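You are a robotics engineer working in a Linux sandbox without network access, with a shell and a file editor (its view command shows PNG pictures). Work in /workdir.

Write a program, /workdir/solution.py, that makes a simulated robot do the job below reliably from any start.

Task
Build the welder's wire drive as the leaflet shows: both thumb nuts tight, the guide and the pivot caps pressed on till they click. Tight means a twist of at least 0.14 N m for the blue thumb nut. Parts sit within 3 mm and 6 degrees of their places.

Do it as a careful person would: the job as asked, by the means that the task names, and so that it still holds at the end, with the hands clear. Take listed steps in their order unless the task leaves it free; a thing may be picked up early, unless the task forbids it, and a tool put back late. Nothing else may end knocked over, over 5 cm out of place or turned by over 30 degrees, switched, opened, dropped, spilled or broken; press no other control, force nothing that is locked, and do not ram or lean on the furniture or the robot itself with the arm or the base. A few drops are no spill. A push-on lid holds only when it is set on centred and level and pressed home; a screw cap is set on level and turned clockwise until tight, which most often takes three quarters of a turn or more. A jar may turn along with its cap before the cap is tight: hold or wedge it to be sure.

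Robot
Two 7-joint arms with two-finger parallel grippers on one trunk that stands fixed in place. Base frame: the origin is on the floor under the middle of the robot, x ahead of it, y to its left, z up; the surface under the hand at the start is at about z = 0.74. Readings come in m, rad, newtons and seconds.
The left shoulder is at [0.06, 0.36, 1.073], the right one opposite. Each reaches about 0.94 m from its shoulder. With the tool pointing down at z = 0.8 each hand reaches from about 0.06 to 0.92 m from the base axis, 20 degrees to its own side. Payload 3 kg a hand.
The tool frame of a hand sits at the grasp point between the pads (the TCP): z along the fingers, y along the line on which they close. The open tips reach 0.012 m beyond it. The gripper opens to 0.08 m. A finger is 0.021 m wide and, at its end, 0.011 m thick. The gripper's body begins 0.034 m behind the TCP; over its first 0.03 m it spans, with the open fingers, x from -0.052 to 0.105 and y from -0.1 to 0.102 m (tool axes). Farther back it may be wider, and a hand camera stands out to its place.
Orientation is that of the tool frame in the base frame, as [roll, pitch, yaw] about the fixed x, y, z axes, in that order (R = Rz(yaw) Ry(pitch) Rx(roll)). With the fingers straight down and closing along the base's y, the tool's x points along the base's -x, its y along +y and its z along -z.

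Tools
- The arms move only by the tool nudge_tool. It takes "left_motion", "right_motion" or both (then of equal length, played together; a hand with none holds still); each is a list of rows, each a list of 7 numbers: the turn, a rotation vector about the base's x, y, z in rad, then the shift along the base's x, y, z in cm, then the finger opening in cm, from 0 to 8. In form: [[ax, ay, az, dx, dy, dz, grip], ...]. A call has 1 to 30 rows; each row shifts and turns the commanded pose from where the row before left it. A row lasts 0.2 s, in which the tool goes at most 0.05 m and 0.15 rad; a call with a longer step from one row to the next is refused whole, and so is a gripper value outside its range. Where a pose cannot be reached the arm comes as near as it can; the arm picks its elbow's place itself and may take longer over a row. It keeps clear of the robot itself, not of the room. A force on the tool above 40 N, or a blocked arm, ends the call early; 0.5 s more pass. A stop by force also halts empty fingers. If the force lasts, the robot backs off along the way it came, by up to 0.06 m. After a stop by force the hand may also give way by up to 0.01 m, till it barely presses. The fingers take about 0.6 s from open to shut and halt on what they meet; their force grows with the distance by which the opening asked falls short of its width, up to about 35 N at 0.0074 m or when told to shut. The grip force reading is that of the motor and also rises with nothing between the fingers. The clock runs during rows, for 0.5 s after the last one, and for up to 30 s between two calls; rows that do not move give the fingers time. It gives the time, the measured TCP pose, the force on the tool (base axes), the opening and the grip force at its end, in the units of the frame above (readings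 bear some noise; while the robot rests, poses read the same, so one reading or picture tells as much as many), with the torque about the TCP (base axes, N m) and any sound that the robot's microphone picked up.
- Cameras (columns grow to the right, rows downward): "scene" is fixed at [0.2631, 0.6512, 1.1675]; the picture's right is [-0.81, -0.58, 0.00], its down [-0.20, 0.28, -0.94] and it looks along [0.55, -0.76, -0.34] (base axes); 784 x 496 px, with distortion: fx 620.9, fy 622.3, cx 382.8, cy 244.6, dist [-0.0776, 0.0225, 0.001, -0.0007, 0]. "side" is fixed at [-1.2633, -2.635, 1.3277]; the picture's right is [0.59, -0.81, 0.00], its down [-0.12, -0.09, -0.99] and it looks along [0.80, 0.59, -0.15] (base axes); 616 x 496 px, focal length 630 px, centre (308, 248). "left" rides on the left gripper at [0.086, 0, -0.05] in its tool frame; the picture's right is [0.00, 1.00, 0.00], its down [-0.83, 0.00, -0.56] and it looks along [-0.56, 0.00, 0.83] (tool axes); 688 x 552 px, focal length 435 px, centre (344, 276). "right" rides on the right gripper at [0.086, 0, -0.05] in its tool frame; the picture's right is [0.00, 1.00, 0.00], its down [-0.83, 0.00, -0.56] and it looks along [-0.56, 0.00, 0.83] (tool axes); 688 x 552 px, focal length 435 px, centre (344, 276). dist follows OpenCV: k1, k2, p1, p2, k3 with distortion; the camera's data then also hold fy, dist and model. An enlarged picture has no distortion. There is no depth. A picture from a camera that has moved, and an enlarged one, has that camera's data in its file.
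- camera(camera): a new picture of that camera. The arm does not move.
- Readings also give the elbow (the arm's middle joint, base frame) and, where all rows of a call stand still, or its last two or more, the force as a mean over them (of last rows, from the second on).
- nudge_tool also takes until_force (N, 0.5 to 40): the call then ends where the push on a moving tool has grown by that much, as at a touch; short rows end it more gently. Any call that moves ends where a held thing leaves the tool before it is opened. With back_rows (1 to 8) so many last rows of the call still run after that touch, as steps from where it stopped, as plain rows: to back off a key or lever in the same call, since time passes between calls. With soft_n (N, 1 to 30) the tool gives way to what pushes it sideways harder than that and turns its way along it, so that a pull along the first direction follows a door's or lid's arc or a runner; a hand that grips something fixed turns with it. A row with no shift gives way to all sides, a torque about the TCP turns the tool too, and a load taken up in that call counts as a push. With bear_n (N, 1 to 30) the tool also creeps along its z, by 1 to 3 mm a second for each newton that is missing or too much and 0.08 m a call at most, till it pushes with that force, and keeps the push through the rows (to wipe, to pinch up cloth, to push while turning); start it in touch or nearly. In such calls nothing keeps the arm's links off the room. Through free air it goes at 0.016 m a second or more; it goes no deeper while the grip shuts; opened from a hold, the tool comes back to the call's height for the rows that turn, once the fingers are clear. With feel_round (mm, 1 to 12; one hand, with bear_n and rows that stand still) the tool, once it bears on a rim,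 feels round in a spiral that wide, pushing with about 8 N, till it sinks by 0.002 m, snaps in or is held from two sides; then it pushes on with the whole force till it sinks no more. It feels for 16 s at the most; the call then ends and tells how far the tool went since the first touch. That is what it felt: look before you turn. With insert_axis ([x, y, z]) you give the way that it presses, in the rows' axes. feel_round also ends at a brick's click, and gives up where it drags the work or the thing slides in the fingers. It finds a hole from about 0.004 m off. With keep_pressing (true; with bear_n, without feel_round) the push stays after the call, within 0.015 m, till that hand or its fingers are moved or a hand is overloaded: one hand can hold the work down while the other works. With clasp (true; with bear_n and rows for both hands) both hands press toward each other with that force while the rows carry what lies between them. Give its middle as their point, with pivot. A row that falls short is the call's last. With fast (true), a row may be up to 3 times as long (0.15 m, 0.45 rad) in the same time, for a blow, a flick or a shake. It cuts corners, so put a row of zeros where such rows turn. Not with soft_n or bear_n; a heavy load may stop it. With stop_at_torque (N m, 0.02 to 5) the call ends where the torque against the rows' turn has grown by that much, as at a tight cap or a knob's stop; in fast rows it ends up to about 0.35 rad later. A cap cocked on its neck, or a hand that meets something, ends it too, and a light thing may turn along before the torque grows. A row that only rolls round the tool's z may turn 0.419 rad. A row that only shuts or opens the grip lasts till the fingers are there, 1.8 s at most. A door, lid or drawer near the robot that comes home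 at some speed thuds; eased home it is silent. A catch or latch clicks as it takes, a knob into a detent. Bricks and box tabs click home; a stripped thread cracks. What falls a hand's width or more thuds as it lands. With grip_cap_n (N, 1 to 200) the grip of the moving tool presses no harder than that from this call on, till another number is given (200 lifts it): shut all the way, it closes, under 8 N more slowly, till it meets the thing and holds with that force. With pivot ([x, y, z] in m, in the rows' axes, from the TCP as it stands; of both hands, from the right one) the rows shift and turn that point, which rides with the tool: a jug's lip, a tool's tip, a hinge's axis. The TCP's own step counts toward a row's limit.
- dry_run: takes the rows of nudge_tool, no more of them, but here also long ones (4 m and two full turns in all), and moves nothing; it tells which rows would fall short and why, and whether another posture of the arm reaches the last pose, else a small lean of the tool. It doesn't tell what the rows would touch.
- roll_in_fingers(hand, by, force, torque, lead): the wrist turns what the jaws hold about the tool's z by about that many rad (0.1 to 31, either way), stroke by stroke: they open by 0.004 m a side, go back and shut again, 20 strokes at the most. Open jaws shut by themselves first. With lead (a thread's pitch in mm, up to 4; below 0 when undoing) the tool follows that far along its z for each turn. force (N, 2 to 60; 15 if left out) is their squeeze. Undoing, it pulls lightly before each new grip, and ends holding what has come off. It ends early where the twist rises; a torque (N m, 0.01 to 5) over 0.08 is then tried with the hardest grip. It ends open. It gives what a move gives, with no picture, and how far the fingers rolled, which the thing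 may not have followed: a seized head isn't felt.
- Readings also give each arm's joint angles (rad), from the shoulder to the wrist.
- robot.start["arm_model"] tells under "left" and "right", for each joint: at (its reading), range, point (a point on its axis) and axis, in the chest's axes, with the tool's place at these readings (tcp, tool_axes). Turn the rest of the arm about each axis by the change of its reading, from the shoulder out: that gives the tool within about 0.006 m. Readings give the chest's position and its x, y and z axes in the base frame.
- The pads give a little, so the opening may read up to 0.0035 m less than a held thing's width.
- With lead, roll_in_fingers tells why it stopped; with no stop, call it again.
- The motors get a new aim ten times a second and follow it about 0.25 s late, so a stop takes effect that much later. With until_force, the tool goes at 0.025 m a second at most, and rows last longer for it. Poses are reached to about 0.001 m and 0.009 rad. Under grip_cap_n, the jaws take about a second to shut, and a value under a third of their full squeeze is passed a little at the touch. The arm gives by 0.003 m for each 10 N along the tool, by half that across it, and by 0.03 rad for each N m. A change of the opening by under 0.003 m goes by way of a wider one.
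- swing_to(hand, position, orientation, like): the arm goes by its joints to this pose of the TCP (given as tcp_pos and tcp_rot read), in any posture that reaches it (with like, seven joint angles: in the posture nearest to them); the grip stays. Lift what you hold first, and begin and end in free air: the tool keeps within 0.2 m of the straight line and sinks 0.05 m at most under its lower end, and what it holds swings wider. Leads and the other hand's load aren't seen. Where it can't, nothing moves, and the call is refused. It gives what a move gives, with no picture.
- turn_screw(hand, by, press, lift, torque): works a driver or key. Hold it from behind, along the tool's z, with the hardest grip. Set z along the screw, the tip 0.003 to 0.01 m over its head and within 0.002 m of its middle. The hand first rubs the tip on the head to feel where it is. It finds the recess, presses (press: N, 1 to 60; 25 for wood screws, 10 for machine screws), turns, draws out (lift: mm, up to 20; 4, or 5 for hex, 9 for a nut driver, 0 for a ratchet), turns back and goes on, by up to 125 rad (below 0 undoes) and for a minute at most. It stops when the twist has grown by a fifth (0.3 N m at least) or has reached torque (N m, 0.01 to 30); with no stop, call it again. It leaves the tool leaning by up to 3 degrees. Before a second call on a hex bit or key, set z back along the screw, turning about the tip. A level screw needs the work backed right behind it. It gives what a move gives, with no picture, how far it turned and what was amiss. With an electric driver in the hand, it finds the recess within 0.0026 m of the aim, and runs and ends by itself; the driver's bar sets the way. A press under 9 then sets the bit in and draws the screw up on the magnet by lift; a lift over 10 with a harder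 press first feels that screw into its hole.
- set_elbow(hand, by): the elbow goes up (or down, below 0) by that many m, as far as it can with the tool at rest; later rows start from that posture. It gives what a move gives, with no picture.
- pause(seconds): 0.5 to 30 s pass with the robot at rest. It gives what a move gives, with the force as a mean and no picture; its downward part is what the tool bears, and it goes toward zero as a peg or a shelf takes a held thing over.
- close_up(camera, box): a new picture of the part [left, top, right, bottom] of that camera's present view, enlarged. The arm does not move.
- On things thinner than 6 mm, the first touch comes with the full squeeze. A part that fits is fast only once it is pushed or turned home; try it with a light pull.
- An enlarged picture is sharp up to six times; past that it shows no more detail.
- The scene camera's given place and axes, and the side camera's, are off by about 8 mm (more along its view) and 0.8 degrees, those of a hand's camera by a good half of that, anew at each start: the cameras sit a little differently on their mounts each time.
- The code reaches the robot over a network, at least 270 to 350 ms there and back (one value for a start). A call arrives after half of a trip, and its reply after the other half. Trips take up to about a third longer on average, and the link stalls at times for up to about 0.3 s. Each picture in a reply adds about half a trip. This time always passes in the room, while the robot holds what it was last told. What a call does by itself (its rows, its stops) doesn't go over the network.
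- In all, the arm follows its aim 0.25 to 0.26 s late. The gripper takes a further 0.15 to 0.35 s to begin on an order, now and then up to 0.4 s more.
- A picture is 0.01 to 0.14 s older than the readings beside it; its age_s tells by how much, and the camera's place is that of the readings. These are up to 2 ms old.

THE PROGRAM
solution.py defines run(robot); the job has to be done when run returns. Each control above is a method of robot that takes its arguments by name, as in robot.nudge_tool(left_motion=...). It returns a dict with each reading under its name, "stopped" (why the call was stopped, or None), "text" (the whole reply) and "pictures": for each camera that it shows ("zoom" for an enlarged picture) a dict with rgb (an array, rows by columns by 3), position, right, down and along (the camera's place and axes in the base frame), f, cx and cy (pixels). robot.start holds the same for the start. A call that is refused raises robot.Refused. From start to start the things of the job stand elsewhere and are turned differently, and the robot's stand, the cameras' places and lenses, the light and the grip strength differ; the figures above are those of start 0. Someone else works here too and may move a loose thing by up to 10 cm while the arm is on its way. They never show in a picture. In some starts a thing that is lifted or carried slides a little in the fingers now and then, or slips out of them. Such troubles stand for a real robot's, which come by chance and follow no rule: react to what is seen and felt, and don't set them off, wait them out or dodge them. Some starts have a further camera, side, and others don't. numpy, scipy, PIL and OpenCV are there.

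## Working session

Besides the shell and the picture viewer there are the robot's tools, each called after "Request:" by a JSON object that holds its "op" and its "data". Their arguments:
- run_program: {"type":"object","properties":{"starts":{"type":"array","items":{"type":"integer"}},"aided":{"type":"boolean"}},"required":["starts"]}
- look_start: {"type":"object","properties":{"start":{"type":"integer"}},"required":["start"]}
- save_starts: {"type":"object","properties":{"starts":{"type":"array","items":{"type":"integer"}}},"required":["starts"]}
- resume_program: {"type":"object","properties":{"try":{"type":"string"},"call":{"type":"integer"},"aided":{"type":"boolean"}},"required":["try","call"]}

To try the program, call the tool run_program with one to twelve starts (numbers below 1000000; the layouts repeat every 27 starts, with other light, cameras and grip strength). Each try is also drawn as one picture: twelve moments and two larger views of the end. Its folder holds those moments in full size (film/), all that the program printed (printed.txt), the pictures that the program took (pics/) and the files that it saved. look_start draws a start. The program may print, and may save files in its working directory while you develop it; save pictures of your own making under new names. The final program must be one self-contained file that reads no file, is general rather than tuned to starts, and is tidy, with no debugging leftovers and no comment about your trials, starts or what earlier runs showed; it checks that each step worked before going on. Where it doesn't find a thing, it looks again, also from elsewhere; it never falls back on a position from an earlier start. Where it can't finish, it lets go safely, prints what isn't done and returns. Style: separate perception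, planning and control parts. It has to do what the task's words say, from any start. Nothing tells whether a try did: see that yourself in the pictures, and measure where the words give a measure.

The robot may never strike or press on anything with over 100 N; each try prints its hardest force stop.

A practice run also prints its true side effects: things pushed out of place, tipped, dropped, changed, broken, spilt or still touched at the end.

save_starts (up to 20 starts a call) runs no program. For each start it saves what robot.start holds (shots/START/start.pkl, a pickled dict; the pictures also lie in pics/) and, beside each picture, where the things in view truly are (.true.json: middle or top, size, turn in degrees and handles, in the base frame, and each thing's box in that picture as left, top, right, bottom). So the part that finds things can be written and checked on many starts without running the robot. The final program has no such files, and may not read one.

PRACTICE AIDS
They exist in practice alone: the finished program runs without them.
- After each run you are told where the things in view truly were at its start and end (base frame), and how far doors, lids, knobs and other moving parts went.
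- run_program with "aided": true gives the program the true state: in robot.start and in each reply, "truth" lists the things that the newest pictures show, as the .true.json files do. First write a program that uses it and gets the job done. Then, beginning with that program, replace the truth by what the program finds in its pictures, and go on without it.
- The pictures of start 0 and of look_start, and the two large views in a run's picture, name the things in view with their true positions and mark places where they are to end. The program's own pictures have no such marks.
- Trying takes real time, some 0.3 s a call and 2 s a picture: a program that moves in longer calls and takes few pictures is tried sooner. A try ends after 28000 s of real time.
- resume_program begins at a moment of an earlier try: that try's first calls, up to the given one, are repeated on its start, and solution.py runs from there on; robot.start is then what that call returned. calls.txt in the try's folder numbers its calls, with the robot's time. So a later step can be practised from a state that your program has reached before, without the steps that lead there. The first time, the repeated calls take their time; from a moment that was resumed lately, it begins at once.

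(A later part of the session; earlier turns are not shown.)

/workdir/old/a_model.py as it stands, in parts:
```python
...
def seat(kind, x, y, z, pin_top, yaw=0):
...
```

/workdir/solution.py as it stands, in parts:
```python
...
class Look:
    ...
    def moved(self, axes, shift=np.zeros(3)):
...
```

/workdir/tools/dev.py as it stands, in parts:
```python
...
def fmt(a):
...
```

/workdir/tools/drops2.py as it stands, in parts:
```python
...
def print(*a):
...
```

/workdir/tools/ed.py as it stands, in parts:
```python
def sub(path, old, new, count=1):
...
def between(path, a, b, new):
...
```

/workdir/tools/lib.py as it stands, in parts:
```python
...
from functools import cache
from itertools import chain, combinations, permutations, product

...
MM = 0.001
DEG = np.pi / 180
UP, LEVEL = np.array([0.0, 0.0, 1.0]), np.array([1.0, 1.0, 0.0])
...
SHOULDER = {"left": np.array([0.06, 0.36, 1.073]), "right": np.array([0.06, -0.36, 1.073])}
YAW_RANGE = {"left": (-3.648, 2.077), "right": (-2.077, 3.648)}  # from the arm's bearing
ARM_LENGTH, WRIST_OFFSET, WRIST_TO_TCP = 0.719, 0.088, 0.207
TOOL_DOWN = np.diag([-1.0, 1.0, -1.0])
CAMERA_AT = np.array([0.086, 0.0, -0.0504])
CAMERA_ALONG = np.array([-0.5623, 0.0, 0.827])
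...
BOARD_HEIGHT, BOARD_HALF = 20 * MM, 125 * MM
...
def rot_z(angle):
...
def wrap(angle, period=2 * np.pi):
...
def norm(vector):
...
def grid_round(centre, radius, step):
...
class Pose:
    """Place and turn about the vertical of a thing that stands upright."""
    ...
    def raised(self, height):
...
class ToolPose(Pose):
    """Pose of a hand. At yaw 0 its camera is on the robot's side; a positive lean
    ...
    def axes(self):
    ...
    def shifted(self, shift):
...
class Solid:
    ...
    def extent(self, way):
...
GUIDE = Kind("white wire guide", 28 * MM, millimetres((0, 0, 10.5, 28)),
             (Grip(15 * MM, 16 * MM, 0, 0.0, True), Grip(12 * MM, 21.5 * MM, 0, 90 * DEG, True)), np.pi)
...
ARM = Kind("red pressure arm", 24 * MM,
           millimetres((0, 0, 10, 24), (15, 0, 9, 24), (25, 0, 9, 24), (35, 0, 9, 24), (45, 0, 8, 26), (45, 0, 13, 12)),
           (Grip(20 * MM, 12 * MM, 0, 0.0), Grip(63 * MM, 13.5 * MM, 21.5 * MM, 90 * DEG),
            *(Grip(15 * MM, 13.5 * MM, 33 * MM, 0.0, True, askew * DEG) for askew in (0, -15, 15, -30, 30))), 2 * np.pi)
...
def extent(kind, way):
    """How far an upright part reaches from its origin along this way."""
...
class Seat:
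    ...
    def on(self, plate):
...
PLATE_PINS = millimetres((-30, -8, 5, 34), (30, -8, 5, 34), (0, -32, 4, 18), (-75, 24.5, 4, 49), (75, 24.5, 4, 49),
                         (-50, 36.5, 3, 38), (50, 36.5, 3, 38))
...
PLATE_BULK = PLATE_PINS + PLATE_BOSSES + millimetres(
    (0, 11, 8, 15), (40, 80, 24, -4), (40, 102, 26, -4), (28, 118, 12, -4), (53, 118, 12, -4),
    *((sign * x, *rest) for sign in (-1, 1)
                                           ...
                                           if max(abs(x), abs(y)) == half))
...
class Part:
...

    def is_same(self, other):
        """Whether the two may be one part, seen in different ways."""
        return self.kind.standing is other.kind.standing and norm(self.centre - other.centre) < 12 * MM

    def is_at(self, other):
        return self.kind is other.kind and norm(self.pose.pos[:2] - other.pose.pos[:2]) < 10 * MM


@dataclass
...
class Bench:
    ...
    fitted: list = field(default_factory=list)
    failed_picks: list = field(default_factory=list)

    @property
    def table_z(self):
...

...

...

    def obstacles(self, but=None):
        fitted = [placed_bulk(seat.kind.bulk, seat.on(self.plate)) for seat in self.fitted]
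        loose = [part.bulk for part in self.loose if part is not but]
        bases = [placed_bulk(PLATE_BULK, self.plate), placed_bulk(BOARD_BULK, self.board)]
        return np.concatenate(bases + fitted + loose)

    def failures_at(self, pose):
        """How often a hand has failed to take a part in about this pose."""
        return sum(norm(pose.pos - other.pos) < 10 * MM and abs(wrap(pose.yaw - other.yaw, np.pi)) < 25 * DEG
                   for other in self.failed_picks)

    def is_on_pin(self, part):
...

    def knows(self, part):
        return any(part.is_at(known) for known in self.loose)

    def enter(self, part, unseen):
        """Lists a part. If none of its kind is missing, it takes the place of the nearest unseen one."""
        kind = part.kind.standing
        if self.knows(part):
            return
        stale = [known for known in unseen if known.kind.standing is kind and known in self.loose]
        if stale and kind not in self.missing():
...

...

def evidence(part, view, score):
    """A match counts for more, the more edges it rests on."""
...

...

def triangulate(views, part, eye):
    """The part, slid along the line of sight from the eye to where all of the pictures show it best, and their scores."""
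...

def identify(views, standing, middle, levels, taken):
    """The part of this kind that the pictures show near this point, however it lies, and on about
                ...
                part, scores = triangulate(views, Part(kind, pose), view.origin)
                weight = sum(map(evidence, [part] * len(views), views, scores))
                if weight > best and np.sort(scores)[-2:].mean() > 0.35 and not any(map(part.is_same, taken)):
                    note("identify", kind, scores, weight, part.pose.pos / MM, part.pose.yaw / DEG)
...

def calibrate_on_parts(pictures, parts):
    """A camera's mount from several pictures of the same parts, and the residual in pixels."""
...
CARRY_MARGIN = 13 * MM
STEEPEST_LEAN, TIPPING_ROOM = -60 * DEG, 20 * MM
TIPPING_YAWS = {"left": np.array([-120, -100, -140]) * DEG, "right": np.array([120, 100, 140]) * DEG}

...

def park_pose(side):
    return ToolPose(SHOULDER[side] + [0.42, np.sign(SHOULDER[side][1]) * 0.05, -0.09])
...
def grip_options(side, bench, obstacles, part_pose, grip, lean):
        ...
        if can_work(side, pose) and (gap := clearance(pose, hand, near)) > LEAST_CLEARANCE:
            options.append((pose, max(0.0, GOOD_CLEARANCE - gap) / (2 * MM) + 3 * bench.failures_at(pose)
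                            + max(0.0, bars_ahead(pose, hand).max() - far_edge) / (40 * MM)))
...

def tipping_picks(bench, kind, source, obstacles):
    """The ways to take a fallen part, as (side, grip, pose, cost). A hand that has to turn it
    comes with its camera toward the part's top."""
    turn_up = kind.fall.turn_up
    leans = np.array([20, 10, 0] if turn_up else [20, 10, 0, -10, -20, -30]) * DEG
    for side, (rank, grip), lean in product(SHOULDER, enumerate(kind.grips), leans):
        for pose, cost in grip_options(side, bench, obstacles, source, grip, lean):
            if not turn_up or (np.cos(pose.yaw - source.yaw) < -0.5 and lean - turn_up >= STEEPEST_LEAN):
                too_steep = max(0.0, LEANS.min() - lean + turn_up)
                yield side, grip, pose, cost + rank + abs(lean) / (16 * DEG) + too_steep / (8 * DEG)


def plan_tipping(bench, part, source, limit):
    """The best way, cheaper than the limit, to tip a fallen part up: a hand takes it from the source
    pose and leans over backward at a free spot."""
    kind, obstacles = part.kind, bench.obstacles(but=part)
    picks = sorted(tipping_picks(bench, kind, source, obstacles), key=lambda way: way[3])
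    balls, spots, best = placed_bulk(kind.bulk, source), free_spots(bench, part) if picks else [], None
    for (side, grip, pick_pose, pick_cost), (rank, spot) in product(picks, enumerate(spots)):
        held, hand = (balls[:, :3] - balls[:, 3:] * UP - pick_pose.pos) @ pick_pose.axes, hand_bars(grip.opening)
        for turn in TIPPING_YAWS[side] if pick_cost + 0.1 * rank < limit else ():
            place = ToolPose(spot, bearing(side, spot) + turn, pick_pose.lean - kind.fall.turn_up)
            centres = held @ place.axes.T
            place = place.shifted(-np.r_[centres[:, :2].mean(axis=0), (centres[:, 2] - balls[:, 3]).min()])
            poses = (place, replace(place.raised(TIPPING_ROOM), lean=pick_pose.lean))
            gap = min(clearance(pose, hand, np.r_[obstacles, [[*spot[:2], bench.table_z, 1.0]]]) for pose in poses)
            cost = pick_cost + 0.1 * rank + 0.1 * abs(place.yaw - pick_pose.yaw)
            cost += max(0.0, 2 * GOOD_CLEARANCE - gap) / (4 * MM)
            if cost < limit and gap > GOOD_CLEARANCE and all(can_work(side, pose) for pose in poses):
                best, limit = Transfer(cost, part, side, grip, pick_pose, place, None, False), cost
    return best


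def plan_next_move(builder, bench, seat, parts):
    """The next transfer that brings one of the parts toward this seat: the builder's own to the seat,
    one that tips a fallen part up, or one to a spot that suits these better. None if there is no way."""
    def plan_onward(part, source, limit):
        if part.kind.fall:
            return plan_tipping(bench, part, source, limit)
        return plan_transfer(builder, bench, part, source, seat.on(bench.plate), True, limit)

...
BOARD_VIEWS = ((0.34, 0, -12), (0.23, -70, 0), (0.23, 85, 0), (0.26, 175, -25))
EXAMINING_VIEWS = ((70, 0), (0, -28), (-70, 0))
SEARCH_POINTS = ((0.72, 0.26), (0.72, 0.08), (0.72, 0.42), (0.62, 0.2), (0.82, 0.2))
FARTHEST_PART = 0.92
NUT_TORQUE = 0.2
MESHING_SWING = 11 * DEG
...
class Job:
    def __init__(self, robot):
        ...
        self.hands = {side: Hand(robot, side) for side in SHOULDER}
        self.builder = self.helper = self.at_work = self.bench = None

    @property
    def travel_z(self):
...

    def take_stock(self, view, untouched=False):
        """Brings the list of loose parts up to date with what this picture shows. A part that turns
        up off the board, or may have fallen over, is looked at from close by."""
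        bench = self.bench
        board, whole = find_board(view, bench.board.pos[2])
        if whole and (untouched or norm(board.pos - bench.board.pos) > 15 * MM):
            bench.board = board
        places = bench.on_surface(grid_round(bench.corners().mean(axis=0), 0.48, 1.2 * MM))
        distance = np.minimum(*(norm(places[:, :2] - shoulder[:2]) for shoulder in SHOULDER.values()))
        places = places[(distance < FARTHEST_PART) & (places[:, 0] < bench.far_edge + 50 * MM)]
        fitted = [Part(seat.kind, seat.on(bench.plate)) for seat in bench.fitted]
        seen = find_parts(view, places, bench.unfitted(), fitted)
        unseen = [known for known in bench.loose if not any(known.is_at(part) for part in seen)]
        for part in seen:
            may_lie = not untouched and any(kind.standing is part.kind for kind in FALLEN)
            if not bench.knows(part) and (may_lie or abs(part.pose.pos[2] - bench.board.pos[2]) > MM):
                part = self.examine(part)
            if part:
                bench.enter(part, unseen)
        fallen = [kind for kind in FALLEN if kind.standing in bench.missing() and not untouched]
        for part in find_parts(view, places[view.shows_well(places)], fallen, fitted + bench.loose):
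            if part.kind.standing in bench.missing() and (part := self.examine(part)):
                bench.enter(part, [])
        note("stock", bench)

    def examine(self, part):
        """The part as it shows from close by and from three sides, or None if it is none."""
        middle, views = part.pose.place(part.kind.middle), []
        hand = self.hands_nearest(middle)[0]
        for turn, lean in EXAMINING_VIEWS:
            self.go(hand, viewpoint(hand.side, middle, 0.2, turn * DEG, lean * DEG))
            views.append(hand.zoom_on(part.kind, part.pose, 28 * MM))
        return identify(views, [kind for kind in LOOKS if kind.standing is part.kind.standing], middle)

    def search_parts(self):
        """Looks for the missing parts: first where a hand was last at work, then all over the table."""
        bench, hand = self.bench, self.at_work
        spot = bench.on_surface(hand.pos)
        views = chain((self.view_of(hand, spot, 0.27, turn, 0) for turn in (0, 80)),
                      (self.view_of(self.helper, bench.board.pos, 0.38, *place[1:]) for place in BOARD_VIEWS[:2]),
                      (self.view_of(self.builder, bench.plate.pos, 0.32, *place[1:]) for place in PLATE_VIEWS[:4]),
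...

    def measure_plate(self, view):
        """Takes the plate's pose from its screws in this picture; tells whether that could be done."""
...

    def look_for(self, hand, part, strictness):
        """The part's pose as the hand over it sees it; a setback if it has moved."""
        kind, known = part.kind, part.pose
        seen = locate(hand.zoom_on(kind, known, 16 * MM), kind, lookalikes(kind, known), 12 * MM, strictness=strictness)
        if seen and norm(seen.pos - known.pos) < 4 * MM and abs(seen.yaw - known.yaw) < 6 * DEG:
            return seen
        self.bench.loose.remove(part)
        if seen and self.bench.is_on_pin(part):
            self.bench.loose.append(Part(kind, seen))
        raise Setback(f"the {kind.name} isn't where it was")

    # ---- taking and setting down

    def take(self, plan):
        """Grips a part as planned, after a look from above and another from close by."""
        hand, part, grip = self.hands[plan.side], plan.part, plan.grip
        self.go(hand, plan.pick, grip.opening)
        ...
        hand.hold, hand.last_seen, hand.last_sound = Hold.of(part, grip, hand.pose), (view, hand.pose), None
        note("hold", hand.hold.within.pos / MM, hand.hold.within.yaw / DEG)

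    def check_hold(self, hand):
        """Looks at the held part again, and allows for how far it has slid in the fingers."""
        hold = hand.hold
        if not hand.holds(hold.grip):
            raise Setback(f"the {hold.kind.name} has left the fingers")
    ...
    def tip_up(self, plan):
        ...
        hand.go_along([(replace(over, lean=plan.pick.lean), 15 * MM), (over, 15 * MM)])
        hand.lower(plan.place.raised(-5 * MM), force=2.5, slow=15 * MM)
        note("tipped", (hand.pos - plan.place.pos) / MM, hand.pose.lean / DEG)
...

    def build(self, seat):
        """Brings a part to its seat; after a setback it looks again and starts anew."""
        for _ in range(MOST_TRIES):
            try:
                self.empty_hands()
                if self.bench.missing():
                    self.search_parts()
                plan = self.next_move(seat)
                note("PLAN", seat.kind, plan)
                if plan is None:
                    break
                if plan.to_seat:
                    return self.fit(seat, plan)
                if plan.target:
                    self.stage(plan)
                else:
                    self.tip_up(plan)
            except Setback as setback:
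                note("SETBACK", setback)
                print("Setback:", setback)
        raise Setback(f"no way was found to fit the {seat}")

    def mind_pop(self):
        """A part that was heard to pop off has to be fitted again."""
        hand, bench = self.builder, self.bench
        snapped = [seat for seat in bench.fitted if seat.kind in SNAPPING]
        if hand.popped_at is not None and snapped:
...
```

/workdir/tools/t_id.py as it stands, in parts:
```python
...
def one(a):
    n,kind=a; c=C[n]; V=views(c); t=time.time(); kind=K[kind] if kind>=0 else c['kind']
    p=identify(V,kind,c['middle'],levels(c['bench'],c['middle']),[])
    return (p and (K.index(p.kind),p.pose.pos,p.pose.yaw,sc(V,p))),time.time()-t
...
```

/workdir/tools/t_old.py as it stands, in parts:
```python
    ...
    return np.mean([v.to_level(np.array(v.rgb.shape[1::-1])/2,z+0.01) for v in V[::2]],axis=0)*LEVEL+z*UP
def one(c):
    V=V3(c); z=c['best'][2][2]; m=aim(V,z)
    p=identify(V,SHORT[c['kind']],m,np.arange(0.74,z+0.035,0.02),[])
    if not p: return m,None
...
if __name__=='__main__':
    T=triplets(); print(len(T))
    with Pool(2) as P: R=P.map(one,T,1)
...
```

```bash
cd /workdir && python3 - <<'EOF'
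import sys; sys.path.insert(0,'tools')
from ed import *
# ---- model
sub(A,'''    def is_at(self, other):
        return self.kind is other.kind and norm(self.pose.pos[:2] - other.pose.pos[:2]) < 10 * MM

''','')
sub(A,'''    def is_same(self, other):
        """Whether the two may be one part, seen in different ways."""
        return self.kind.standing is other.kind.standing and norm(self.centre - other.centre) < 12 * MM
''','''    def is_among(self, others, within=12 * MM):
        """Whether it may be one of the others, seen in a different way."""
        return any(self.kind.standing is other.kind.standing and norm(self.centre - other.centre) < within
                   for other in others)
''')
sub(A,'''    failed_picks: list = field(default_factory=list)
''','''    failed_picks: list = field(default_factory=list)
    overlooked: list = field(default_factory=list)
''')
sub(A,'''    def obstacles(self, but=None):
        fitted = [placed_bulk(seat.kind.bulk, seat.on(self.plate)) for seat in self.fitted]
        loose = [part.bulk for part in self.loose if part is not but]
        bases = [placed_bulk(PLATE_BULK, self.plate), placed_bulk(BOARD_BULK, self.board)]
        return np.concatenate(bases + fitted + loose)
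''','''    def places(self):
        """All the places round the work at which a hand could take a part."""
        places = self.on_surface(grid_round(self.corners().mean(axis=0), 0.48, 1.2 * MM))
        distance = np.minimum(*(norm(places[:, :2] - shoulder[:2]) for shoulder in SHOULDER.values()))
        return places[(distance < FARTHEST_PART) & (places[:, 0] < self.far_edge + 50 * MM)]

    def levels_at(self, point):
        """About the heights at which a part may rest near this point, on the ground or on other things."""
        obstacles, low = self.obstacles(), self.on_surface(grid_round(point, 35 * MM, 5 * MM))[:, 2].min()
        high = obstacles[norm(obstacles[:, :2] - point[:2]) < obstacles[:, 3] + 20 * MM, 2].max(initial=low)
        return np.arange(low, high + 10 * MM, 20 * MM)

    def fitted_parts(self):
        return [Part(seat.kind, seat.on(self.plate)) for seat in self.fitted]

    def obstacles(self, but=None):
        parts = [part.bulk for part in self.fitted_parts() + self.loose if part is not but]
        return np.concatenate([placed_bulk(PLATE_BULK, self.plate), placed_bulk(BOARD_BULK, self.board), *parts])
''')
sub(A,'''        """How often a hand has failed to take a part in about this pose."""
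        return sum(norm(pose.pos - other.pos) < 10 * MM and abs(wrap(pose.yaw - other.yaw, np.pi)) < 25 * DEG
                   for other in self.failed_picks)
''','''        """How often a hand has failed to take a part in about this pose; at another lean, that counts half."""
        return sum(1.0 if abs(pose.lean - other.lean) < 6 * DEG else 0.5 for other in self.failed_picks
                   if norm(pose.pos - other.pos) < 12 * MM and abs(wrap(pose.yaw - other.yaw, np.pi)) < 25 * DEG)
''')
sub(A,'''    def knows(self, part):
        return any(part.is_at(known) for known in self.loose)

''','')
sub(A,'''        if self.knows(part):
            return
''','')
sub(A,'ARM_LENGTH, WRIST_OFFSET, WRIST_TO_TCP = 0.719, 0.088, 0.207\n','ARM_LENGTH, WRIST_OFFSET, WRIST_TO_TCP = 0.719, 0.088, 0.207\nFARTHEST_PART = 0.92\n')
sub(A,'from itertools import chain, combinations, permutations, product','from itertools import chain, combinations, islice, permutations, product')
# ---- perception
between(B,'def evidence(','def triangulate(','''def evidence(view, part):
    """How much of a part's edges this picture shows; a match counts for more, the more edges it rests on."""
    pose, outline = part.pose, whole_outline(part.kind, view, part.pose)
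    return (outline_score(view, view.edges(pose.pos), outline, pose.pos, rot_z(pose.yaw)) - 0.27) * len(outline)


def find_suspects(view, places, kinds):
    """What may be parts of these kinds, however they lie, the likeliest first."""
    seen = [Part(kind, pose) for kind in LOOKS if kind.standing in kinds
            for pose, score in search(view, kind, places[view.shows_well(places)], 6) if score > FAINT]
    return sorted(seen, key=lambda part: -evidence(view, part))


''')
sub(B,'''                weight = sum(map(evidence, [part] * len(views), views, scores))
                if weight > best and np.sort(scores)[-2:].mean() > 0.35 and not any(map(part.is_same, taken)):''','''                weight = sum(evidence(other, part) for other in views)
                if weight > best and np.sort(scores)[-2:].mean() > 0.35 and not part.is_among(taken):''')
# ---- plan
sub(C,'''def park_pose(side):''','''def examining_poses(side, point):
    """Poses for pictures of a point from both sides, and from as steeply above as the arm reaches."""
    steep = np.interp(norm((point - SHOULDER[side]) * LEVEL), (0.68, 0.84), (-28, 0))
    return [viewpoint(side, point, 0.2, turn * DEG, lean * DEG) for turn, lean in ((70, 0), (0, steep), (-70, 0))]


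def park_pose(side):''')
sub(C,'+ 3 * bench.failures_at(pose)','+ 4 * bench.failures_at(pose)')
between(C,'def tipping_picks(','def plan_next_move(','''def tipping_picks(bench, kind, source, obstacles):
    """The ways to take a fallen part, as (side, grip, pose, cost). A hand that has to turn it
    comes with its camera toward the part's top."""
    turn_up = kind.fall.turn_up
    leans = np.array([30, 20, 10, 0] if turn_up else [20, 10, 0, -10, -20, -30]) * DEG
    for side, (rank, grip), lean in product(SHOULDER, enumerate(kind.grips), leans):
        if not turn_up or (not grip.angle and lean - turn_up >= STEEPEST_LEAN):
            for pose, cost in grip_options(side, bench, obstacles, source, grip, lean):
                if not turn_up or kind.fall.upside_down or np.cos(pose.yaw - source.yaw) < -0.9:
                    too_steep = max(0.0, LEANS.min() - lean + turn_up)
                    yield side, grip, pose, cost + 0.5 * rank + abs(lean) / (16 * DEG) + too_steep / (8 * DEG)


def tipped_pose(part, pick_pose, spot, yaw):
    """The pose in which a hand that took a fallen part has tipped it up, and has it touch this spot."""
    fall, pose = part.kind.fall, ToolPose(spot, yaw, pick_pose.lean - part.kind.fall.turn_up)
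    turn = pose.axes @ pick_pose.axes.T
    foot, centre = (turn @ (point - pick_pose.pos) for point in (part.pose.place(fall.foot), part.centre))
    depth = extent(fall.kind, -(turn @ rot_z(part.pose.yaw) @ fall.axes)[2])
    return pose.shifted(-np.r_[centre[:2], foot[2] - depth])


def plan_tipping(bench, part, source, limit):
    """The best way, cheaper than the limit, to tip a fallen part up: a hand takes it from the source
    pose and leans over backward at a free spot. If the hand needs room, it lets go from a little higher."""
    kind, obstacles = part.kind, bench.obstacles(but=part)
    picks = sorted(tipping_picks(bench, kind, source, obstacles), key=lambda way: way[3])
    spots, best = free_spots(bench, part) if picks else [], None
    for (side, grip, pick_pose, pick_cost), (rank, spot), drop in product(picks, enumerate(spots), TIPPING_DROPS):
        base = pick_cost + 0.1 * rank + drop / (3 * MM)
        for turn in TIPPING_YAWS[side] if base < limit else ():
            place = tipped_pose(Part(kind, source), pick_pose, spot + drop * UP, bearing(side, spot) + turn)
            poses = (place, replace(place.raised(TIPPING_ROOM), lean=pick_pose.lean))
            things = np.r_[obstacles, [[*spot[:2], bench.table_z, 1.0]]]
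            gap = min(clearance(pose, hand_bars(grip.opening), things) for pose in poses)
            cost = base + 0.1 * abs(place.yaw - pick_pose.yaw) + max(0.0, 2 * GOOD_CLEARANCE - gap) / (4 * MM)
            if cost < limit and gap > GOOD_CLEARANCE and all(can_work(side, pose) for pose in poses):
                best, limit = Transfer(cost, part, side, grip, pick_pose, place, None, False), cost
    return best


''')
sub(C,'STEEPEST_LEAN, TIPPING_ROOM = -60 * DEG, 20 * MM\n','STEEPEST_LEAN, TIPPING_ROOM, TIPPING_DROPS = -60 * DEG, 20 * MM, (0.0, 4 * MM, 8 * MM)\n')
# ---- job
sub(J,'EXAMINING_VIEWS = ((70, 0), (0, -28), (-70, 0))\n','')
sub(J,'FARTHEST_PART = 0.92\n','')
sub(J,'''        self.builder = self.helper = self.at_work = self.bench = None
''','''        self.builder = self.helper = self.at_work = self.bench = None
        self.examined = []
''')
between(J,'    def take_stock(','    def measure_plate(','''    def take_stock(self, view, untouched=False):
        """Brings the list of loose parts up to date with the upright parts in this picture. One that
        turns up off the board, or after the work has begun, is looked at from close by."""
        bench = self.bench
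        board, whole = find_board(view, bench.board.pos[2])
        if whole and (untouched or norm(board.pos - bench.board.pos) > 15 * MM):
            bench.board = board
        seen = find_parts(view, bench.places(), bench.unfitted(), bench.fitted_parts())
        unseen = [known for known in bench.loose if not known.is_among(seen)]
        for part in filter(self.is_new, seen):
            if untouched and abs(part.pose.pos[2] - bench.board.pos[2]) < MM:
                bench.enter(part, unseen)
            else:
                self.examine(part, unseen)
        note("stock", bench)

    def is_new(self, part):
        return not part.is_among(self.bench.loose + self.bench.fitted_parts() + self.examined)

    def examine(self, suspect, unseen=()):
        """Looks at what may be a part from close by and from three sides, and lists the part if it is one."""
        bench, middle, views = self.bench, suspect.centre, []
        hand = self.hands_nearest(middle)[0]
        for pose in examining_poses(hand.side, middle):
            self.go(hand, pose)
            views.append(hand.zoom(middle, suspect.kind.radius + 28 * MM))
        self.examined.append(suspect)
        part = identify(views, suspect.kind.standing, middle, bench.levels_at(middle), bench.fitted_parts() + bench.loose)
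        note("EXAMINED", suspect.kind, middle / MM, "is", part and part.kind, part and part.pose.pos / MM)
        if part:
            ground = bench.on_surface(part.pose.pos)
            part.pose.pos = ground if norm(ground - part.pose.pos) < 4 * MM else part.pose.pos
            bench.enter(part, unseen)

    def search_parts(self):
        """Looks for the missing parts: first where a hand was last at work, then all over the table."""
        bench, hand = self.bench, self.at_work
        spot, self.examined = bench.on_surface(hand.pos), []
        views = chain((self.view_of(hand, spot, 0.27, turn, 0) for turn in (0, 80)),
                      (self.view_of(self.helper, bench.board.pos, 0.38, *place[1:]) for place in BOARD_VIEWS[:2]),
                      (self.view_of(self.builder, bench.plate.pos, 0.32, *place[1:]) for place in PLATE_VIEWS[:4]),
                      self.views_round([self.builder.side]), self.views_round([self.helper.side]))
        for view in views:
            self.take_stock(view)
            suspects = filter(self.is_new, find_suspects(view, bench.places(), bench.missing()))
            for suspect in islice((part for part in suspects if part.kind.standing in bench.missing()), 2):
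                self.examine(suspect)
            if not bench.missing():
                return

''')
between(J,'    def look_for(','    # ---- taking and setting down','''    def look_for(self, hand, part, strictness):
        """The part's pose as the hand over it sees it; a setback if it has moved. One that was overlooked
        before, and has been found at the same place again, is only hidden from here."""
        bench, kind, known = self.bench, part.kind, part.pose
        seen = locate(hand.zoom_on(kind, known, 16 * MM), kind, lookalikes(kind, known), 12 * MM, strictness=strictness)
        if seen and norm(seen.pos - known.pos) < 4 * MM and abs(seen.yaw - known.yaw) < 6 * DEG:
            return seen
        if part.is_among((other for other in bench.overlooked if other.kind is kind), 3 * MM):
            return known
        bench.loose.remove(part)
        bench.overlooked.append(part)
        if seen and bench.is_on_pin(part):
            bench.loose.append(Part(kind, seen))
        raise Setback(f"the {kind.name} isn't where it was")

''')
sub(J,'''        note("hold", hand.hold.within.pos / MM, hand.hold.within.yaw / DEG)
''','''        note("hold", hand.hold.within.pos / MM, hand.hold.within.yaw / DEG)
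        if part.kind.fall and hand.lift(10 * MM, force=12):
            self.bench.failed_picks.append(goal)
            self.let_go(hand)
            raise Setback(f"the {part.kind.name} is stuck")
''')
sub(J,'hand.lower(plan.place.raised(-5 * MM), force=2.5, slow=15 * MM)','hand.lower(plan.place.raised(-2 * MM), force=2.5, slow=12 * MM)')
between(J,'    def build(self, seat):','    def mind_pop(','''    def build(self, seat):
        """Brings a part to its seat. After a setback, or where no way shows, it looks again and starts anew."""
        bench, dead_ends = self.bench, 0
        for _ in range(MOST_TRIES):
            try:
                self.empty_hands()
                if bench.missing():
                    self.search_parts()
                plan = self.next_move(seat)
                note("PLAN", seat.kind, plan)
                if plan is None:
                    if (dead_ends := dead_ends + 1) > 2:
                        break
                    bench.loose = [part for part in bench.loose if part.kind.standing is not seat.kind]
                elif plan.to_seat:
                    return self.fit(seat, plan)
                elif plan.target:
                    self.stage(plan)
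                else:
                    self.tip_up(plan)
            except Setback as setback:
                note("SETBACK", setback)
                print("Setback:", setback)
        raise Setback(f"no way was found to fit the {seat}")

''')
EOF
cat tools/ed.py; cat /tmp/t_old.txt
```

```text
def sub(path, old, new, count=1):
    s=open(path).read()
    assert s.count(old)>=1, (path, old[:60])
    open(path,'w').write(s.replace(old,new,count))
def between(path, a, b, new):
    s=open(path).read(); i=s.index(a); j=s.index(b,i)
    open(path,'w').write(s[:i]+new+s[j:])
A,B,C,D,J=('/workdir/src/'+n for n in ('a_model.py','b_perception.py','c_plan.py','d_control.py','e_job.py'))
296
```

```bash
cd /workdir && ls runs/035_start*/ | head -20; ls runs | wc -l; f=$(ls -d runs/035_start* | head -1); sed -n 1,60p $f/notes.txt | grep -v ^play | cut -c1-330; cat tools/pics.py
```

```text
runs/035_start341/:
calls.txt
film
film.png
notes.txt
pics
printed.txt
solution.py

runs/035_start342/:
calls.txt
film
film.png
notes.txt
pics
printed.txt
solution.py

runs/035_start343/:
calls.txt
193
plate score 0.74 [0, 1, 2, 3]
pic 1 left
plate score 0.67 [0, 1, 2, 3]
pic 2 left
plate score 0.68 [0, 1, 2, 3]
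pic 3 left
plate score 0.65 [0, 1, 2, 3]
pic 4 left
plate score 0.88 [0, 1, 2, 3]
pic 5 left
plate score 0.72 [0, 1, 2, 3]
pic 6 left
plate score 0.64 [0, 1, 2]
calibrated [ 2.68 -5.13 -2.69] [-0.07  0.03 -0.02] [791.45 235.   785.98] 9.97 0.17
pic 7 right
pic 8 right
pic 9 right
pic 10 right
locate roll 0.88 [0. 0. 0.] 0.88
locate roll 0.87 [0. 0. 0.] 0.87
locate nut 0.75 [0. 0. 0.] 0.75
locate nut 0.74 [0. 0. 0.] 0.74
locate arm 0.79 [0. 0. 0.] 0.79
locate cap 0.82 [0. 0. 0.] 0.82
locate pinion 0.70 [0. 0. 0.] 0.70
locate cap 0.81 [0. 0. 0.] 0.81
locate arm 0.76 [0. 0. 0.] 0.76
locate gear 0.59 [0. 0. 0.] 0.59
locate guide 0.85 [0. 0. 0.] 0.85
locate gear 0.53 [0. 0. 0.] 0.53
locate roll 0.87 [ 3.2 -4.   0. ] 0.87
locate roll 0.72 [ 3.2 -4.   0. ] 0.72
locate nut 0.70 [ 3.2 -4.   0. ] 0.70
locate nut 0.67 [ 3.2 -4.   0. ] 0.67
locate arm 0.74 [ 4.8 -4.8  0. ] 0.74
locate cap 0.79 [ 4.  -4.8  0. ] 0.79
locate pinion 0.69 [ 3.2 -4.   0. ] 0.69
locate cap 0.79 [ 4.  -5.6  0. ] 0.79
locate arm 0.71 [ 3.2 -4.   0. ] 0.71
locate gear 0.57 [ 2.4 -3.2  0. ] 0.57
locate guide 0.77 [ 4.8 -6.4  0. ] 0.77
locate gear 0.56 [ 2.4 -3.2  0. ] 0.56
locate roll 0.87 [-5.6 -4.   0. ] 0.87
locate roll 0.91 [-4.8 -4.   0. ] 0.91
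locate nut 0.68 [-4.8 -4.   0. ] 0.68
locate nut 0.71 [-5.6 -3.2  0. ] 0.71
locate arm 0.77 [-5.6 -4.   0. ] 0.77
locate cap 0.83 [-5.6 -4.   0. ] 0.83
import sys,glob,os,json,cv2,numpy as np
sys.path.insert(0,'tools'); from sheet import sheet
def files(run): return sorted((f for f in glob.glob(f'runs/{run}/pics/*.png') if not os.path.basename(f).startswith('000')),key=lambda f:int(os.path.basename(f).split('_')[0]))
def load(f):
    j=json.load(open(f[:-4]+'.json')); j['rgb']=cv2.imread(f)[:,:,::-1].copy()
    return j
if __name__=='__main__':
    cols,w=int(sys.argv[1]),int(sys.argv[2]); out=[]
    for a in sys.argv[3:]:
        run,idx=a.split(':'); F=files(run)
        out+=[F[int(i)-1] for i in idx.split(',')]
    sheet(out,'v/a.png',cols,w)
```

```bash
cd /workdir && cat src/*.py tools/dev.py > /tmp/lib_new.py && cat > tools/t_survey.py <<'EOF'
from tset import *
import t_fall
from multiprocessing import Pool
def one(f):
    run=f.split('/')[1]; L=open(f).read().splitlines(); cal=[i for i,l in enumerate(L) if l.startswith('calibrated')]
    if len(cal)!=2: return
    pics=[int(l.split()[1]) for l in L[:cal[1]] if l.startswith('pic ')][-4:]
    a=re.findall(r'\[([^]]*)\]',L[cal[0]]); plate=Pose(np.array(a[2].split(),float)*MM,float(L[cal[0]].split()[-2])*DEG)
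    stock=[l for l in L if l.startswith('stock')][1]
    old=[(n,np.array(p.split(),float)*MM) for n,p in re.findall(r'(\w+)\[([^]]*)\]',stock)]
    V=[t_fall.view(run,i) for i in pics[::3]]
    bench=Bench(plate); bench.board=find_board(V[0],bench.table_z+BOARD_HEIGHT)[0]; out=[run]
    for v in V:
        t=time.time(); P=find_parts(v,bench.places(),bench.unfitted())
        d=[min((norm(p.pose.pos-q) for n,q in old if n==fmt(p.kind)),default=1) for p in P]
        out.append(f'{len(P)} {[(fmt(p.kind),round(e/MM)) for p,e in zip(P,d) if e>2*MM]} {time.time()-t:.0f}s')
    print(*out,flush=True)
if __name__=='__main__':
    F=sorted(glob.glob('runs/03[45]*/notes.txt')+glob.glob('runs/028*/notes.txt'))
    with Pool(2) as P: P.map(one,F,1)
EOF
sleep 400; cat /tmp/t_old.txt
```

```text
296
arm arm | 0:0.80>0.65 1:0.78>0.64 2:0.79>0.66 4:0.79>0.62 6:0.79>0.67 8:0.27>0.37 10:0.80>0.63 11:0.80>0.68 12:0.78>0.61 14:0.78>0.65 20:0.80>0.65 27:0.78>0.63 29:0.81>0.67 31:0.80>0.67 32:0.80>0.64 34:0.79>0.63 35:0.83>0.65 38:0.79>0.63 41:0.25>0.64 42:0.80>0.67 44:0.78>0.62 47:0.80>0.62 51:0.80>0.64 62:0.82>0.63 63:0.54>0.37 64:0.80>0.68 78:0.77>0.68 79:0.41>0.42 83:0.46>0.58 85:0.80>0.70 91:0.80>0.64 109:0.78>0.64 112:0.78>0.66 127:0.78>0.64 141:0.81>0.64 143:0.79>0.66 155:0.76>0.64 156:0.81>0.68 174:0.80>0.54 198:0.78>0.65 223:0.82>0.65 224:0.84>0.67 225:0.84>0.71 230:0.79>0.63 238:0.79>0.65 239:0.36>0.59 241:0.80>0.63 256:0.78>0.61 258:0.79>0.64 275:0.55>0.65 291:0.82>0.64 293:0.37>0.58
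arm armF13 | 114:0.56>0.61
arm armF180s90 | 142:0.41>0.57
arm armF25 | 86:0.53>0.60 200:0.43>0.61
arm None | 59:0.25
armF22 arm | 76:0.36>0.37 84:0.52>0.68 111:0.43>0.61 252:0.55>0.46 295:0.48>0.46
armF22 armF13 | 113:0.60>0.58
armF22 None | 61:0.27 157:0.21 288:0.31 292:0.20
armF23 arm | 54:0.38>0.35 69:0.41>0.63 105:0.47>0.39 152:0.40>0.53 202:0.40>0.47 234:0.31>0.38 242:0.43>0.63
armF23 armF13s180 | 139:0.39>0.41
armF23 None | 137:0.40
armF24 arm | 115:0.35>0.42 285:0.41>0.43
armF24 armF25 | 87:0.77>0.59 199:0.75>0.63
armF24 None | 53:0.40
armF25 arm | 77:0.41>0.54 93:0.45>0.65 95:0.69>0.64 140:0.51>0.64 280:0.43>0.62
armF25 armF180s90 | 237:0.48>0.68
armF25 armF19s180 | 120:0.38>0.38
armF26 arm | 89:0.40>0.61 110:0.49>0.64 146:0.35>0.64
armF26 armF19s180 | 257:0.79>0.60
armF26 None | 264:0.34
armF27 arm | 65:0.47>0.65 72:0.41>0.36 150:0.35>0.62 193:0.40>0.58 194:0.40>0.63 262:0.34>0.64 266:0.40>0.36
armF3 armF180s90 | 144:0.14>0.59
armF3 armF90s-86 | 290:0.64>0.52
armF4 arm | 16:0.17>0.64
armF4 armF112s-93 | 289:0.58>0.51
armF5 arm | 23:0.21>0.62 81:0.30>0.51 145:0.15>0.37 294:0.18>0.45
cap cap | 67:0.83>0.80 108:0.48>0.79 169:0.40>0.65 179:0.28>0.78 226:0.82>0.81 259:0.83>0.80 260:0.83>0.82
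cap capF180 | 36:0.26>0.39 66:0.83>0.82 121:0.29>0.53 158:0.82>0.78
cap capF90 | 96:0.54>0.50
gear gear | 3:0.69>0.63 5:0.61>0.57 7:0.58>0.58 17:0.61>0.56 21:0.61>0.62 25:0.54>0.53 28:0.55>0.58 30:0.70>0.62 39:0.67>0.61 45:0.64>0.58 50:0.60>0.63 52:0.47>0.52 68:0.62>0.60 88:0.55>0.52 99:0.54>0.52 101:0.47>0.50 116:0.47>0.52 117:0.61>0.58 148:0.64>0.62 149:0.58>0.54 159:0.57>0.60 161:0.51>0.56 175:0.59>0.56 201:0.64>0.60 227:0.57>0.58 229:0.55>0.51 240:0.48>0.48 243:0.65>0.59 261:0.46>0.49 270:0.62>0.60 274:0.54>0.54
gear gearF27 | 190:0.09>0.44
gear None | 186:0.20
gearF10 gearF180 | 183:0.24>0.43 191:0.24>0.37
gearF10 gearF47 | 269:0.48>0.49
gearF10 gearF57 | 147:0.45>0.45
gearF10 None | 184:0.16 187:0.15 221:0.15 265:0.22
gearF11 None | 177:0.19 181:0.32 188:0.15 189:0.17 205:0.34
gearF7 gearF180 | 178:0.26>0.43 203:0.29>0.50 214:0.28>0.45
gearF7 None | 216:0.16
gearF8 None | 100:0.14 220:0.28
gearF9 gearF180 | 209:0.29>0.52
gearF9 gearF37 | 272:0.52>0.51
gearF9 gearF90 | 180:0.18>0.35
gearF9 None | 185:0.25 268:0.16
guide guide | 26:0.85>0.46 37:0.78>0.38 43:0.84>0.48 48:0.82>0.48 57:0.82>0.51 71:0.82>0.47 104:0.77>0.43 135:0.49>0.37 153:0.83>0.45 195:0.82>0.53 222:0.83>0.50 251:0.83>0.48
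guide guideF112 | 128:0.78>0.45
guide guideF180 | 245:0.54>0.58
guide guideF90s-38 | 136:0.35>0.36
guide guideF90s38 | 246:0.42>0.40
guide None | 102:0.29 119:0.33 123:0.20 125:0.29 129:0.33 130:0.23 131:0.24 133:0.33 134:0.27 163:0.33 168:0.44 206:0.18 207:0.17 211:0.31 215:0.20 219:0.35 228:0.47 248:0.21 267:0.27 271:0.38 273:0.32 276:0.30 281:0.47
guideF0 guideF74 | 232:0.76>0.64
guideF0 None | 92:0.29 160:0.39 162:0.21 263:0.07
guideF1 guideF74 | 182:0.16>0.35
guideF1 None | 164:0.35 170:0.37 204:0.22 213:0.31 247:0.40 278:0.15
guideF2 guideF90s90 | 56:0.65>0.61 192:0.65>0.60 250:0.65>0.57
guideF2 None | 118:0.16 212:0.22
nut nut | 75:0.17>0.63 80:0.23>0.62 107:0.42>0.41 173:0.71>0.71 197:0.69>0.69 210:0.23>0.46 286:0.71>0.73 287:0.63>0.62
nut nutF65 | 82:0.31>0.61 236:0.46>0.69
pinion pinion | 19:0.68>0.66 24:0.69>0.65 46:0.41>0.54 55:0.66>0.66 70:0.64>0.62 103:0.74>0.71 176:0.36>0.54 231:0.69>0.63 244:0.67>0.65
pinion pinionF90 | 166:0.34>0.60
pinionF12 pinionF17 | 126:0.39>0.61
pinionF13 pinionF17 | 122:0.39>0.60
pinionF15 pinionF17 | 279:0.32>0.40
roll roll | 9:0.88>0.82 13:0.87>0.78 15:0.89>0.79 18:0.87>0.78 22:0.89>0.84 33:0.88>0.85 49:0.89>0.82 58:0.82>0.77 60:0.83>0.78 73:0.90>0.85 74:0.90>0.84 94:0.86>0.78 132:0.86>0.78 154:0.85>0.77 171:0.80>0.74 172:0.84>0.80 196:0.83>0.77 233:0.88>0.80 235:0.77>0.72 253:0.73>0.67 254:0.75>0.68 255:0.75>0.69 283:0.86>0.78 284:0.82>0.75
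roll rollF27 | 106:0.76>0.61
rollF17 roll | 208:0.39>0.34 218:0.40>0.35
rollF18 rollF27 | 151:0.44>0.58
rollF19 rollF17 | 167:0.49>0.58
rollF19 None | 165:0.19
rollF20 roll | 40:0.54>0.78
rollF20 rollF17 | 249:0.28>0.54
rollF20 rollF47 | 282:0.71>0.66
rollF20 rollF57 | 124:0.27>0.35
rollF20 None | 90:0.29 97:0.29 98:0.29 277:0.24
rollF21 rollF27 | 217:0.30>0.55
rollF21 rollF90 | 138:0.29>0.55
```

```bash
cd /workdir && cat > tools/t_oldshow.py <<'EOF'
from t_old import *
T,R=pickle.load(open('/tmp/old.pkl','rb')); K=list(LOOKS); out=[]
for n in map(int,sys.argv[1:]):
    c,(m,r)=T[n],R[n]; k=K[r[0]] if r else SHORT[c['kind']]; pose=r and Pose(r[1],r[2]); print(n,c['run'],c['pics'],r and np.round(r[1]/MM),r and np.round(r[3],2))
    for v in V3(c): out.append(tile(v,Part(k,pose).centre if r else m,k,pose,rad=0.036 if k.standing is ARM else 0.028,S=220,text=f'{n} {fmt(k)}'))
save(out,6)
EOF
cd tools; OMP_NUM_THREADS=1 python3 t_oldshow.py 128 245 66 158 106 37 135 246 136 228 281 168
```

```text
128 037_start305 [102, 103, 104] [843. -77. 760.] [0.43 0.43 0.47]
245 037_start311 [100, 101, 102] [713. 202. 786.] [0.6  0.55 0.45]
66 037_start301 [245, 246, 247] [807. 181. 741.] [0.81 0.81 0.82]
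158 037_start306 [158, 159, 160] [721. 192. 739.] [0.78 0.68 0.78]
106 037_start304 [96, 97, 98] [743. 106. 729.] [0.52 0.71 0.11]
37 030_start150 [21, 22, 23] [724. -11. 740.] [0.4  0.36 0.37]
135 037_start305 [195, 196, 197] [842. -78. 758.] [0.48 0.26 0.22]
246 037_start311 [104, 105, 106] [653. 341. 765.] [0.17 0.41 0.38]
136 037_start305 [201, 202, 203] [798. 103. 750.] [0.51 0.21 0.08]
228 037_start310 [36, 37, 38] None None
281 037_start312 [161, 162, 163] None None
168 037_start307 [79, 80, 81] None None
```

View /workdir/v/a.png

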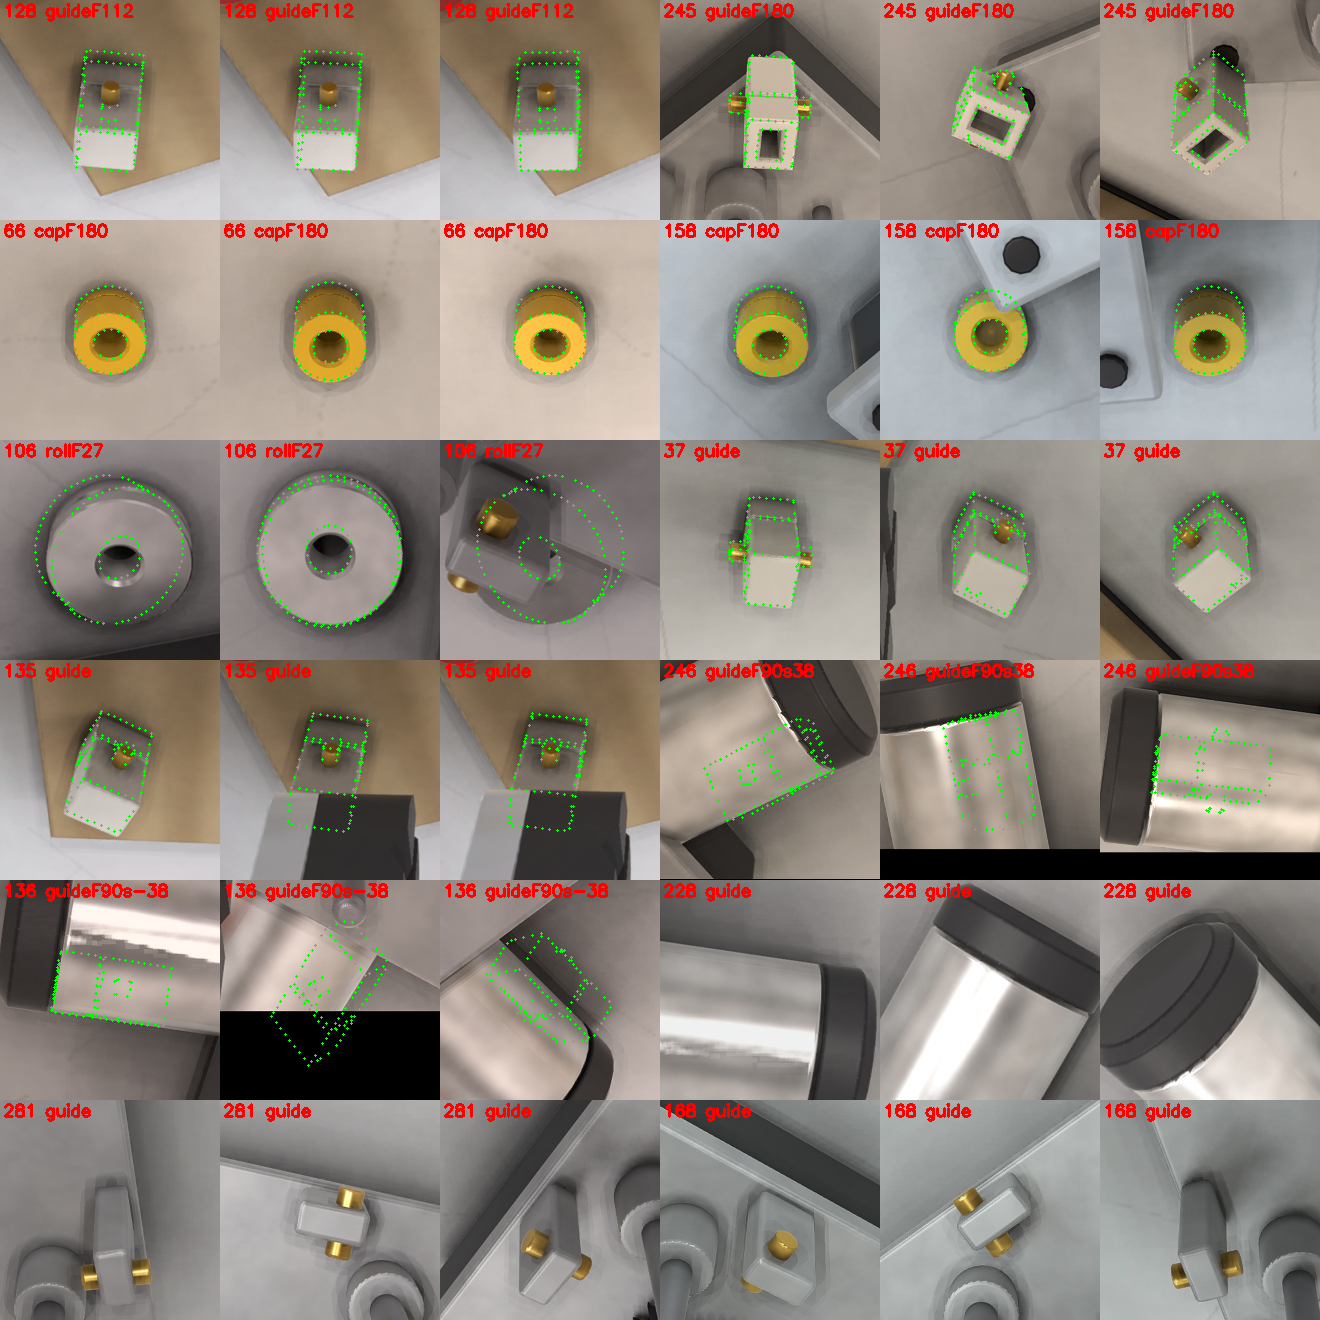

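```bash
cd /workdir && python3 - <<'EOF'
import sys; sys.path.insert(0,'tools')
from ed import *
sub(A,'''    def failures_at(''','''    def has_room_for(self, part):
        """Whether the part's centre is clear of all known things; a pin may go through it."""
        things, centre = self.obstacles()[len(PLATE_PINS):], part.centre
        return not ((norm(things[:, :2] - centre[:2]) < things[:, 3] + 3 * MM) & (things[:, 2] > centre[2])).any()

    def failures_at(''')
between(B,'def identify(','def calibrate_on_parts(','''def identify(views, standing, middle, bench):
    """The part of this kind that the pictures show near this point, however it lies; None if they show no new one."""
    best, found, least = -np.inf, None, 0.33 if standing is GUIDE else 0.42
    kinds = [kind for kind in LOOKS if kind.standing is standing]
    for kind, view, level in product(kinds, views, bench.levels_at(middle)):
        places = grid_round(np.r_[middle[:2], level], 26 * MM + norm(kind.middle), 1.2 * MM)
        for pose, score in search(view, kind, places, 2):
            if score > FAINT:
                part, scores = triangulate(views, Part(kind, pose), view.origin)
                weight = sum(evidence(other, part) for other in views)
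                if weight > best and np.sort(scores)[-2:].mean() > least and bench.has_room_for(part):
                    note("identify", kind, scores, weight, part.pose.pos / MM, part.pose.yaw / DEG)
                    best, found = weight, part
    return found


''')
sub(J,'identify(views, suspect.kind.standing, middle, bench.levels_at(middle), bench.fitted_parts() + bench.loose)','identify(views, suspect.kind.standing, middle, bench)')
s=open('tools/t_id.py').read().replace("identify(V,kind,c['middle'],levels(c['bench'],c['middle']),[])","identify(V,kind,c['middle'],c['bench'])"); open('tools/t_id.py','w').write(s)
s=open('tools/t_old.py').read()
s=s.replace("p=identify(V,SHORT[c['kind']],m,np.arange(0.74,z+0.035,0.02),[])","p=identify(V,SHORT[c['kind']],m,bench_of(c))")
s=s.replace("def one(c):","""def bench_of(c):
    L=open(f"runs/{c['run']}/notes.txt").read().splitlines(); l=[l for l in L if l.startswith('calibrated')][0]
    plate=Pose(np.array(re.findall(r'\\[([^]]*)\\]',l)[2].split(),float)*MM,float(l.split()[-2])*DEG)
    for l in L:
        if l.startswith('PULL'): plate.pos=plate.pos+np.array(re.findall(r'\\[([^]]*)\\]',l)[-1].split(),float)*MM
    cal=[i for i,l in enumerate(L) if l.startswith('calibrated')]; n=[int(l.split()[1]) for l in L[:cal[1]] if l.startswith('pic ')][-4]
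    return Bench(plate,find_board(t_fall.view(c['run'],n),0.76)[0])
def one(c):""")
s=s.replace("T=triplets(); print","T=[c for c in triplets() if c['kind'] in sys.argv[1:] and min(norm(a.origin-b.origin) for a,b in combinations(V3(c),2))>0.03]; print")
open('tools/t_old.py','w').write(s)
EOF
cat src/*.py tools/dev.py > tools/lib.py; cd tools; export OMP_NUM_THREADS=1; time python3 t_old.py guide
```

```text
54
guide guide | 0:0.85>0.46 1:0.78>0.40 2:0.84>0.48 3:0.82>0.50 5:0.82>0.51 6:0.82>0.49 9:0.77>0.44 20:0.83>0.45 29:0.82>0.53 38:0.83>0.50 46:0.83>0.48
guide guideF112 | 39:0.47>0.38
guide guideF180 | 41:0.54>0.59
guide guideF90s38 | 42:0.42>0.43
guide None | 8:0.29 11:0.33 12:0.20 13:0.29 14:0.33 15:0.23 16:0.24 17:0.33 18:0.27 19:0.35 23:0.33 25:0.44 31:0.18 32:0.17 33:0.31 36:0.20 37:0.35 44:0.21 48:0.27 49:0.38 50:0.32 51:0.30 53:0.47
guideF0 guideF74 | 40:0.76>0.64
guideF0 None | 7:0.29 21:0.39 22:0.21 47:0.07
guideF1 guideF74 | 27:0.16>0.35
guideF1 None | 24:0.35 26:0.37 30:0.22 35:0.31 43:0.40 52:0.15
guideF2 guideF90s90 | 4:0.65>0.58 28:0.65>0.59 45:0.65>0.57
guideF2 None | 10:0.16 34:0.22
real	1m17.983s
user	2m24.537s
sys	0m0.788s
```

```bash
cd /workdir/tools; OMP_NUM_THREADS=1 python3 t_oldshow.py 39 42 27 1
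```

```text
39 037_start310 [36, 37, 38] [707. 237. 783.] [0.13 0.32 0.44]
42 037_start311 [104, 105, 106] [642. 331. 778.] [0.23 0.34 0.51]
27 037_start308 [59, 60, 61] [ 804. -128.  770.] [0.37 0.34 0.17]
1 030_start150 [21, 22, 23] [724. -11. 741.] [0.42 0.37 0.34]
```

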